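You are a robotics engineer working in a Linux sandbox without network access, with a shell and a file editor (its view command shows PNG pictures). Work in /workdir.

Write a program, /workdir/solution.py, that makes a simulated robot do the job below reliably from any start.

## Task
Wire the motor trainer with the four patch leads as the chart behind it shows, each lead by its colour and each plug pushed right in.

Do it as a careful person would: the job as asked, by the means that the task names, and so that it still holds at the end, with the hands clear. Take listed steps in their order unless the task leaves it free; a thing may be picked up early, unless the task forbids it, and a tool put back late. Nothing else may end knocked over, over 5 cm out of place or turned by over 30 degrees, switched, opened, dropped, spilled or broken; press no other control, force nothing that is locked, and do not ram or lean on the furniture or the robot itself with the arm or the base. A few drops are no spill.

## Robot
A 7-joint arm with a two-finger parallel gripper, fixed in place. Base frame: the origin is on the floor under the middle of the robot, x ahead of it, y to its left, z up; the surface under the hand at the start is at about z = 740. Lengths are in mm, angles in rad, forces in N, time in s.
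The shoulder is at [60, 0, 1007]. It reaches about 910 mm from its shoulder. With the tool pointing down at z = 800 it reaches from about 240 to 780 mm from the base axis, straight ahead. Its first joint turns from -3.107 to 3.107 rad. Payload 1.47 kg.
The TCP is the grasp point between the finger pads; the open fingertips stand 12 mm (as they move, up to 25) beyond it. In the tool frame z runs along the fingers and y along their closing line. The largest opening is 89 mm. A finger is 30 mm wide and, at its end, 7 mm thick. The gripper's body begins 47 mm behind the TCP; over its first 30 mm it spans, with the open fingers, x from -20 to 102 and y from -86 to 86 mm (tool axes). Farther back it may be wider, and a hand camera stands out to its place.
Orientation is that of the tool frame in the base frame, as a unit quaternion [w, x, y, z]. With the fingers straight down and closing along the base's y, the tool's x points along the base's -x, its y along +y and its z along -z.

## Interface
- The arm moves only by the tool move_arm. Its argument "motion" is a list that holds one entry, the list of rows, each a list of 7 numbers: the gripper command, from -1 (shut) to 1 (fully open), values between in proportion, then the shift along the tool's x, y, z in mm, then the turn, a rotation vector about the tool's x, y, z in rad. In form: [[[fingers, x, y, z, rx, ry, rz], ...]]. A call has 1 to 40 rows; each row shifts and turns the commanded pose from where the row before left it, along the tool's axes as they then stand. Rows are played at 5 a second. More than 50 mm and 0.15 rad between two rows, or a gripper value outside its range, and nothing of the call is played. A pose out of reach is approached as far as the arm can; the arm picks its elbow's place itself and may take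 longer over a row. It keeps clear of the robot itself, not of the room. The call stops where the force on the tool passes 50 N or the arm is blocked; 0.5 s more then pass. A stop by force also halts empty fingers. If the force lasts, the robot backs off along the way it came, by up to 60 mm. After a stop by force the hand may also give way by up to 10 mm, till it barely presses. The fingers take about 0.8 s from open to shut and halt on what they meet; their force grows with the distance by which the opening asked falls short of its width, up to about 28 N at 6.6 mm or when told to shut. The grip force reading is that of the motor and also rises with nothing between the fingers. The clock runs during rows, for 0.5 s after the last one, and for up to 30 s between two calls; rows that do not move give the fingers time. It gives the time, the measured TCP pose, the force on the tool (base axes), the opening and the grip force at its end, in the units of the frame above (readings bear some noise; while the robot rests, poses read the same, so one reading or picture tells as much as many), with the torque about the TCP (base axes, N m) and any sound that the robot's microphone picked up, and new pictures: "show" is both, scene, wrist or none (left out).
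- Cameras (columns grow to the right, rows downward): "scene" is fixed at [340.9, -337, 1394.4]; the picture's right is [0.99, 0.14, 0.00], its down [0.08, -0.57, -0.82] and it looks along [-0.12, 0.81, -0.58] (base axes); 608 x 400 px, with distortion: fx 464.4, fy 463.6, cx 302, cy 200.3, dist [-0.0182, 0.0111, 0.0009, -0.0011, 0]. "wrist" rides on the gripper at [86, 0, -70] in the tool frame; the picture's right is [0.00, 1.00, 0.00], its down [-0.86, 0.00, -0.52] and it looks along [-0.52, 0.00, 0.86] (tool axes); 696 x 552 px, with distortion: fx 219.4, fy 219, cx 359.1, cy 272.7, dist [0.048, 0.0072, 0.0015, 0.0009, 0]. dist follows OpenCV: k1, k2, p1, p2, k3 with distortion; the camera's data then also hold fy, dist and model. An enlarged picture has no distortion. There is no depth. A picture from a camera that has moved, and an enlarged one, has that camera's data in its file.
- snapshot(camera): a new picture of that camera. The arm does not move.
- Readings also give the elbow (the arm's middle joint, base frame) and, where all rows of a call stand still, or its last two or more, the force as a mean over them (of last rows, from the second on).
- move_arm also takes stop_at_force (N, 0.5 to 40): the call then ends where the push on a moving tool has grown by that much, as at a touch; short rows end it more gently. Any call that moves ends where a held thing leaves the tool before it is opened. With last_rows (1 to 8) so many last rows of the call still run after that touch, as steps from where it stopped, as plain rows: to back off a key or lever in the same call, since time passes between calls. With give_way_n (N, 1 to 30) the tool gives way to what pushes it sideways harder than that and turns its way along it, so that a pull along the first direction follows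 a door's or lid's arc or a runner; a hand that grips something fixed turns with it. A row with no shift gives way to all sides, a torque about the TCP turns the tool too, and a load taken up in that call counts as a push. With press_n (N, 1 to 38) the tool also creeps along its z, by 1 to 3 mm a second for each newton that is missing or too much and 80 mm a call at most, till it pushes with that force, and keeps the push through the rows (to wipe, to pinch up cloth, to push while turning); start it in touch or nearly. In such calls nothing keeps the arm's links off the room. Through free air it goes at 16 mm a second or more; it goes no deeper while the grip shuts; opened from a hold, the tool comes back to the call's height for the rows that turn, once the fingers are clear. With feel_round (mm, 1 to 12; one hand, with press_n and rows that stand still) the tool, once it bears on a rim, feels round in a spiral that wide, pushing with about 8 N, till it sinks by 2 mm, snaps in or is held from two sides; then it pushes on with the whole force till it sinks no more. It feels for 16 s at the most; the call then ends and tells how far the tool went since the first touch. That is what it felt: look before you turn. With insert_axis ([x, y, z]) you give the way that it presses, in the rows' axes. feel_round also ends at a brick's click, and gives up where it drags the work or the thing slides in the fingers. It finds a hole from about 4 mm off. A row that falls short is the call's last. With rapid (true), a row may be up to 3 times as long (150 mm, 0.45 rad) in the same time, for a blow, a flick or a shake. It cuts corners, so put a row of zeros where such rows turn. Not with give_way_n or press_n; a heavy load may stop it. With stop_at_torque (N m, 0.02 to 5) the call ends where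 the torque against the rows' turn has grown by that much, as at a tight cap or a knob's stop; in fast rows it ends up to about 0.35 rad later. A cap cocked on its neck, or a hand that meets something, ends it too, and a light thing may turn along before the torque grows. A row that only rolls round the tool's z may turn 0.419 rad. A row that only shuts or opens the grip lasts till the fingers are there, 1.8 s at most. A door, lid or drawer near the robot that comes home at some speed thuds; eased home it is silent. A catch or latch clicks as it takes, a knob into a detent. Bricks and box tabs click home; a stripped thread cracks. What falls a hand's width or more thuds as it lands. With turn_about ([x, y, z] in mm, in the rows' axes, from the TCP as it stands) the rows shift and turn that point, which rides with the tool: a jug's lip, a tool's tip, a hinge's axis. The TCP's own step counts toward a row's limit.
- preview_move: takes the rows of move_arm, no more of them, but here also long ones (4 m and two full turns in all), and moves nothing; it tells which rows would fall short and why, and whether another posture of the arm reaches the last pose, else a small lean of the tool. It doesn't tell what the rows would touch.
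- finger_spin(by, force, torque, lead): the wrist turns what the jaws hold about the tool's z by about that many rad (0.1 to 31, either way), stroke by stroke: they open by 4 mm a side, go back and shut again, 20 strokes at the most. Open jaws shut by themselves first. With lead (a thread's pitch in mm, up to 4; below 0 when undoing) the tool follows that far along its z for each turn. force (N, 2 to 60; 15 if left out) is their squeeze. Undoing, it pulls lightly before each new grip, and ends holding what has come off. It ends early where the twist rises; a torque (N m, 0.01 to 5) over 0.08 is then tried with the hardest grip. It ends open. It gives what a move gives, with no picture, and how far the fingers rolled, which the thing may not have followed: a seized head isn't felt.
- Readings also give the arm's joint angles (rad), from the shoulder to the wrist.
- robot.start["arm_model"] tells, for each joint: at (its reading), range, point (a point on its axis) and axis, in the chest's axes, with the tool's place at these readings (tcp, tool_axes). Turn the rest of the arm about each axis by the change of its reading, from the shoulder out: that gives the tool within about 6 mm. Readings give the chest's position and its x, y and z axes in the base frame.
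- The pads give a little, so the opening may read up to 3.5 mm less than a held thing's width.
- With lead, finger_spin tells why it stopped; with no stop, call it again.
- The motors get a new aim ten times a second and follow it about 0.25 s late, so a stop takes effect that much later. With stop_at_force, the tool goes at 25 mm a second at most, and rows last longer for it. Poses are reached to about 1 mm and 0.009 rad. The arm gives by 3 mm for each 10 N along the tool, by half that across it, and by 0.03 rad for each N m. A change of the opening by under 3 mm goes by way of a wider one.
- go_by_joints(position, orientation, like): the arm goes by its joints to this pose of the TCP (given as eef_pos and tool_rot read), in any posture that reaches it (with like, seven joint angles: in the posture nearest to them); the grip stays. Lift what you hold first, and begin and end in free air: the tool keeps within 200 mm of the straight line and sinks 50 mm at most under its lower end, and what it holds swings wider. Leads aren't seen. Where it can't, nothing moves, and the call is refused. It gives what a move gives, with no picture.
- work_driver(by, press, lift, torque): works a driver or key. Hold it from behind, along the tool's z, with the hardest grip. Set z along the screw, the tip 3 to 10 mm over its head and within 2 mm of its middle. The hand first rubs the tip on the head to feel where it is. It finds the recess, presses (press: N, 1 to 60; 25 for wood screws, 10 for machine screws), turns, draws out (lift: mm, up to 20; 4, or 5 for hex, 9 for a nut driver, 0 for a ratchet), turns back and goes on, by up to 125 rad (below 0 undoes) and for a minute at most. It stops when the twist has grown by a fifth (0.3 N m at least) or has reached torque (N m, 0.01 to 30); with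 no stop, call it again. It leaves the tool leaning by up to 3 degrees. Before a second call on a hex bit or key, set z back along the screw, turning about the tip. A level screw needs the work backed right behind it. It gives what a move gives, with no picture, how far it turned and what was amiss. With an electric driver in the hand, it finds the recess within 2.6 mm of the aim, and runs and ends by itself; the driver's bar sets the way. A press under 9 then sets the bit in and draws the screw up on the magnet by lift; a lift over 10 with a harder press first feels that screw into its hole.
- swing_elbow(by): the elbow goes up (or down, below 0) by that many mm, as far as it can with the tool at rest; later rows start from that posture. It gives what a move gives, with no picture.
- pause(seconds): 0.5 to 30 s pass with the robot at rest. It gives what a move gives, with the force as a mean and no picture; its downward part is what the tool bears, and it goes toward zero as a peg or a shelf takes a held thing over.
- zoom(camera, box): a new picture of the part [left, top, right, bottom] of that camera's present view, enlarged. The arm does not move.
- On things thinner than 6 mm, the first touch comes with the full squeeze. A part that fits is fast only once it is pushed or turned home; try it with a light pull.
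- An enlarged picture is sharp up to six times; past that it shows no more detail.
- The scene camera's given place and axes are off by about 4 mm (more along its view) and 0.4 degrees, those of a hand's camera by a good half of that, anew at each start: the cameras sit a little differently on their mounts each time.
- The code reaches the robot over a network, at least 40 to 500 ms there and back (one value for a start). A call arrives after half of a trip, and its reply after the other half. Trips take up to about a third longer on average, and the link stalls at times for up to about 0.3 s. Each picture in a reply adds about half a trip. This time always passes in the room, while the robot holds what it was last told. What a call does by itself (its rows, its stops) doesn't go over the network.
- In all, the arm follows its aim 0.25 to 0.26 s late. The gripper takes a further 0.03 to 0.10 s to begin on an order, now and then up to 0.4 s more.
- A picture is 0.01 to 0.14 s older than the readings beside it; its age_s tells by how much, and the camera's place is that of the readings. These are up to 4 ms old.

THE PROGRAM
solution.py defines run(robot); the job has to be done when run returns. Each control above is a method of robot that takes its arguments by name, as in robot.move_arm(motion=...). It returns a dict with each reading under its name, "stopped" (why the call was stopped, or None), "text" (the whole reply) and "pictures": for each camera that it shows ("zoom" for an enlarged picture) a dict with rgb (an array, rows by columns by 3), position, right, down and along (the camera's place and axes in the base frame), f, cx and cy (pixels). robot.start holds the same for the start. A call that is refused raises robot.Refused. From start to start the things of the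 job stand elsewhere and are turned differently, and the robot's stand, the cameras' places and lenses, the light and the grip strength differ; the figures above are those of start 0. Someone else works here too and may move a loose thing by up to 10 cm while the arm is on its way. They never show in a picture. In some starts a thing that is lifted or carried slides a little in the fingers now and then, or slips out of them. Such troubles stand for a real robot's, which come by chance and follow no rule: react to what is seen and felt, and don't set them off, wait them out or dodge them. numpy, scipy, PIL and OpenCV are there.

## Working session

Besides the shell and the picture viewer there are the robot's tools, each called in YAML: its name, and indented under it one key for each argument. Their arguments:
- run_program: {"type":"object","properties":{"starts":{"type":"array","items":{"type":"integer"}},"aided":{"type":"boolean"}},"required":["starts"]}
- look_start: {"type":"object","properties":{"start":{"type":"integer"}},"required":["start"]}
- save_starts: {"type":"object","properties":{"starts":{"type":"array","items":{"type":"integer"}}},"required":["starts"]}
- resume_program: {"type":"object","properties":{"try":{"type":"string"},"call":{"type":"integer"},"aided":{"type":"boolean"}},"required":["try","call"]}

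Start 0 reads:
t: 0.0
eef_pos: [295.2, 401.1, 1070.5]
tool_rot: [0.0, 0.0, 1.0, 0.0]
contact_force: [-0.1, -0.4, -0.3]
torque: [0.02, 0.02, 0.0]
finger_gap: 89.0
grasp_force: 0.0
joint angles: [1.03, -0.049, 0.01, 1.799, 0.0, 1.391, -2.101]
elbow: [79.3, 33.4, 1302.0]
chest position: [0.1, 0.0, 1007.1]
chest axes: [[1.0, 0.0002, 0.0], [-0.0002, 1.0, 0.0], [0.0, 0.0, 1.0]]
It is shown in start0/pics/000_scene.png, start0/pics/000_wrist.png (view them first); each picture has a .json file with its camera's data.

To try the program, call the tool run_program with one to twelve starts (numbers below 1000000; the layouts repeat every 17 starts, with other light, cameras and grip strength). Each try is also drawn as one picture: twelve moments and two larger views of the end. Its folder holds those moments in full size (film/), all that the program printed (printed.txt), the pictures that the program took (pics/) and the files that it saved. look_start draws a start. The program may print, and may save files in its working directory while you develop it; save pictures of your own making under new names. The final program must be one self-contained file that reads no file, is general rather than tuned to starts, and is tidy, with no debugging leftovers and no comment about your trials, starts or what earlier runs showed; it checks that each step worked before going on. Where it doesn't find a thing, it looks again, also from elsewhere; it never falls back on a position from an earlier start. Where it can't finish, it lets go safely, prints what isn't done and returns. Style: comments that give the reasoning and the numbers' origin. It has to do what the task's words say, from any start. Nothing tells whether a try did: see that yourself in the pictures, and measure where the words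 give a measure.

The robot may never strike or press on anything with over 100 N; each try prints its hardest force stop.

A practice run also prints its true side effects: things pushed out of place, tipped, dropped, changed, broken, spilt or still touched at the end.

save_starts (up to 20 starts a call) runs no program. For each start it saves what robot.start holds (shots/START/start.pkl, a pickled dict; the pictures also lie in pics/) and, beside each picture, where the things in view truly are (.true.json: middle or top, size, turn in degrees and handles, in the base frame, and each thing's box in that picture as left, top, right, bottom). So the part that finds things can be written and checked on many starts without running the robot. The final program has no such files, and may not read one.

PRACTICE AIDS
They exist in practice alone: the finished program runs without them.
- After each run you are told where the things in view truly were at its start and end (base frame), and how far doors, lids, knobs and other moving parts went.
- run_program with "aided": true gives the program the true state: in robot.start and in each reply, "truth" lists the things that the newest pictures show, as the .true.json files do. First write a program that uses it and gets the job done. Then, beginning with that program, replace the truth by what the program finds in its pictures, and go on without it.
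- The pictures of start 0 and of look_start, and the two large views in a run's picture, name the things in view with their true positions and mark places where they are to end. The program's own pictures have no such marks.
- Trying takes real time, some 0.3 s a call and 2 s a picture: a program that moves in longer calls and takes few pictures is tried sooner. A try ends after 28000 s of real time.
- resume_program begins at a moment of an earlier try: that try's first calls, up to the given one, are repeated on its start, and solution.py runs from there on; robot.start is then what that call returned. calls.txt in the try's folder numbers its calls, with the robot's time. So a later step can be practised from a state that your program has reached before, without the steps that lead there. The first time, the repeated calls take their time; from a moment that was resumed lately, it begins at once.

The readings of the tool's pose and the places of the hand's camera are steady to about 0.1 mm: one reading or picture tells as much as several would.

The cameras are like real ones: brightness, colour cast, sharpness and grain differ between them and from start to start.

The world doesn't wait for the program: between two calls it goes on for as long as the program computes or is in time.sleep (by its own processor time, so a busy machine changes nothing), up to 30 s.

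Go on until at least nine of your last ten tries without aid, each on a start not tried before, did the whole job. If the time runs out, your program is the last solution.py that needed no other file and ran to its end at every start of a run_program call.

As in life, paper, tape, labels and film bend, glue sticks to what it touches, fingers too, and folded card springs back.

View /workdir/start0/pics/000_scene.png

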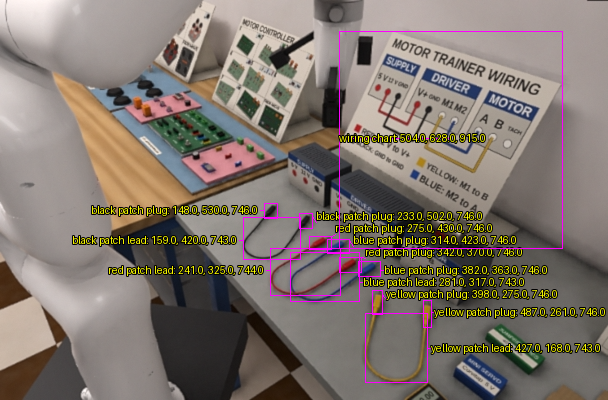

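View /workdir/start0/pics/000_wrist.png

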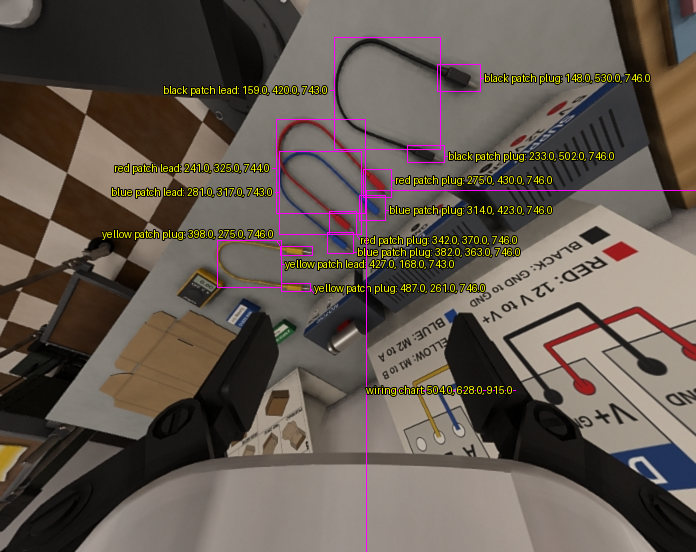

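```bash
cd /workdir; ls -laR . | head -50; cat start0/pics/*.json; nproc; free -g; python3 -c "import cv2, scipy, numpy; print(cv2.__version__, scipy.__version__, numpy.__version__)"; pip list 2>/dev/null
```

```text
.:
total 16
drwxr-xr-x  4 agent agent 4096 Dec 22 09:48 .
drwxr-xr-x 22 root  root  4096 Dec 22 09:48 ..
drwxr-xr-x  2 agent agent 4096 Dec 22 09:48 pics
drwxr-xr-x  3 agent agent 4096 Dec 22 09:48 start0

./pics:
total 8
drwxr-xr-x 2 agent agent 4096 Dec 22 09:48 .
drwxr-xr-x 4 agent agent 4096 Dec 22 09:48 ..

./start0:
total 12
drwxr-xr-x 3 agent agent 4096 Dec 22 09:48 .
drwxr-xr-x 4 agent agent 4096 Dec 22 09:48 ..
drwxr-xr-x 2 agent agent 4096 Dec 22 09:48 pics

./start0/pics:
total 876
drwxr-xr-x 2 agent agent   4096 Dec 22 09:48 .
drwxr-xr-x 3 agent agent   4096 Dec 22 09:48 ..
-rw-r--r-- 1 agent agent    275 Jan  1  1970 000_scene.json
-rw-r--r-- 1 agent agent 363631 Jan  1  1970 000_scene.png
-rw-r--r-- 1 agent agent    271 Jan  1  1970 000_wrist.json
-rw-r--r-- 1 agent agent 512673 Jan  1  1970 000_wrist.png
{"position": [340.9, -337.0, 1394.4], "right": [0.9898, 0.1422, 0.0], "down": [0.0822, -0.5721, -0.8161], "along": [-0.1161, 0.8078, -0.5779], "f": 464.4, "cx": 302.0, "cy": 200.3, "fy": 463.6, "dist": [-0.0182, 0.0111, 0.0009, -0.0011, 0], "model": "radial", "age_s": 0.106}{"position": [210.5, 401.8, 1140.5], "right": [0.0007, 1.0, -0.0005], "down": [0.8554, -0.0003, 0.5179], "along": [0.5179, -0.0008, -0.8554], "f": 219.4, "cx": 359.1, "cy": 272.7, "fy": 219.0, "dist": [0.048, 0.0072, 0.0015, 0.0009, 0], "model": "radial", "age_s": 0.137}2
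               total        used        free      shared  buff/cache   available
Mem:               3           0           3           0           0           3
Swap:              0           0           0
4.12.0 1.16.1 2.3.5
```

save_starts:
  starts: [0,1,2,3,4,5,6,7,8,9,10,11,12,13,14,15,16]

```text
shots/0: start.pkl, pics/000_scene.true.json, pics/000_wrist.true.json
shots/1: start.pkl, pics/000_scene.true.json, pics/000_wrist.true.json
shots/2: start.pkl, pics/000_scene.true.json, pics/000_wrist.true.json
shots/3: start.pkl, pics/000_scene.true.json, pics/000_wrist.true.json
shots/4: start.pkl, pics/000_scene.true.json, pics/000_wrist.true.json
shots/5: start.pkl, pics/000_scene.true.json, pics/000_wrist.true.json
shots/6: start.pkl, pics/000_scene.true.json, pics/000_wrist.true.json
shots/7: start.pkl, pics/000_scene.true.json, pics/000_wrist.true.json
shots/8: start.pkl, pics/000_scene.true.json, pics/000_wrist.true.json
shots/9: start.pkl, pics/000_scene.true.json, pics/000_wrist.true.json
shots/10: start.pkl, pics/000_scene.true.json, pics/000_wrist.true.json
shots/11: start.pkl, pics/000_scene.true.json, pics/000_wrist.true.json
shots/12: start.pkl, pics/000_scene.true.json, pics/000_wrist.true.json
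shots/13: start.pkl, pics/000_scene.true.json, pics/000_wrist.true.json
shots/14: start.pkl, pics/000_scene.true.json, pics/000_wrist.true.json
shots/15: start.pkl, pics/000_scene.true.json, pics/000_wrist.true.json
shots/16: start.pkl, pics/000_scene.true.json, pics/000_wrist.true.json
```

look_start:
  start: 1

```text
t: 0.0
eef_pos: [-7.6, 444.7, 1105.1]
tool_rot: [0.0, 0.0, 1.0, 0.0]
contact_force: [0.1, 0.3, 0.2]
torque: [-0.03, -0.01, -0.01]
finger_gap: 88.5
grasp_force: 0.0
joint angles: [1.679, -0.091, 0.038, 1.745, 0.003, 1.487, -1.424]
elbow: [55.7, 25.4, 1304.6]
chest position: [0.1, 0.1, 1007.1]
chest axes: [[1.0, 0.0002, 0.0], [-0.0002, 1.0, 0.0], [0.0, 0.0, 1.0]]
pictures: runs/002_start1/pics/000_scene.png, runs/002_start1/pics/000_wrist.png
```

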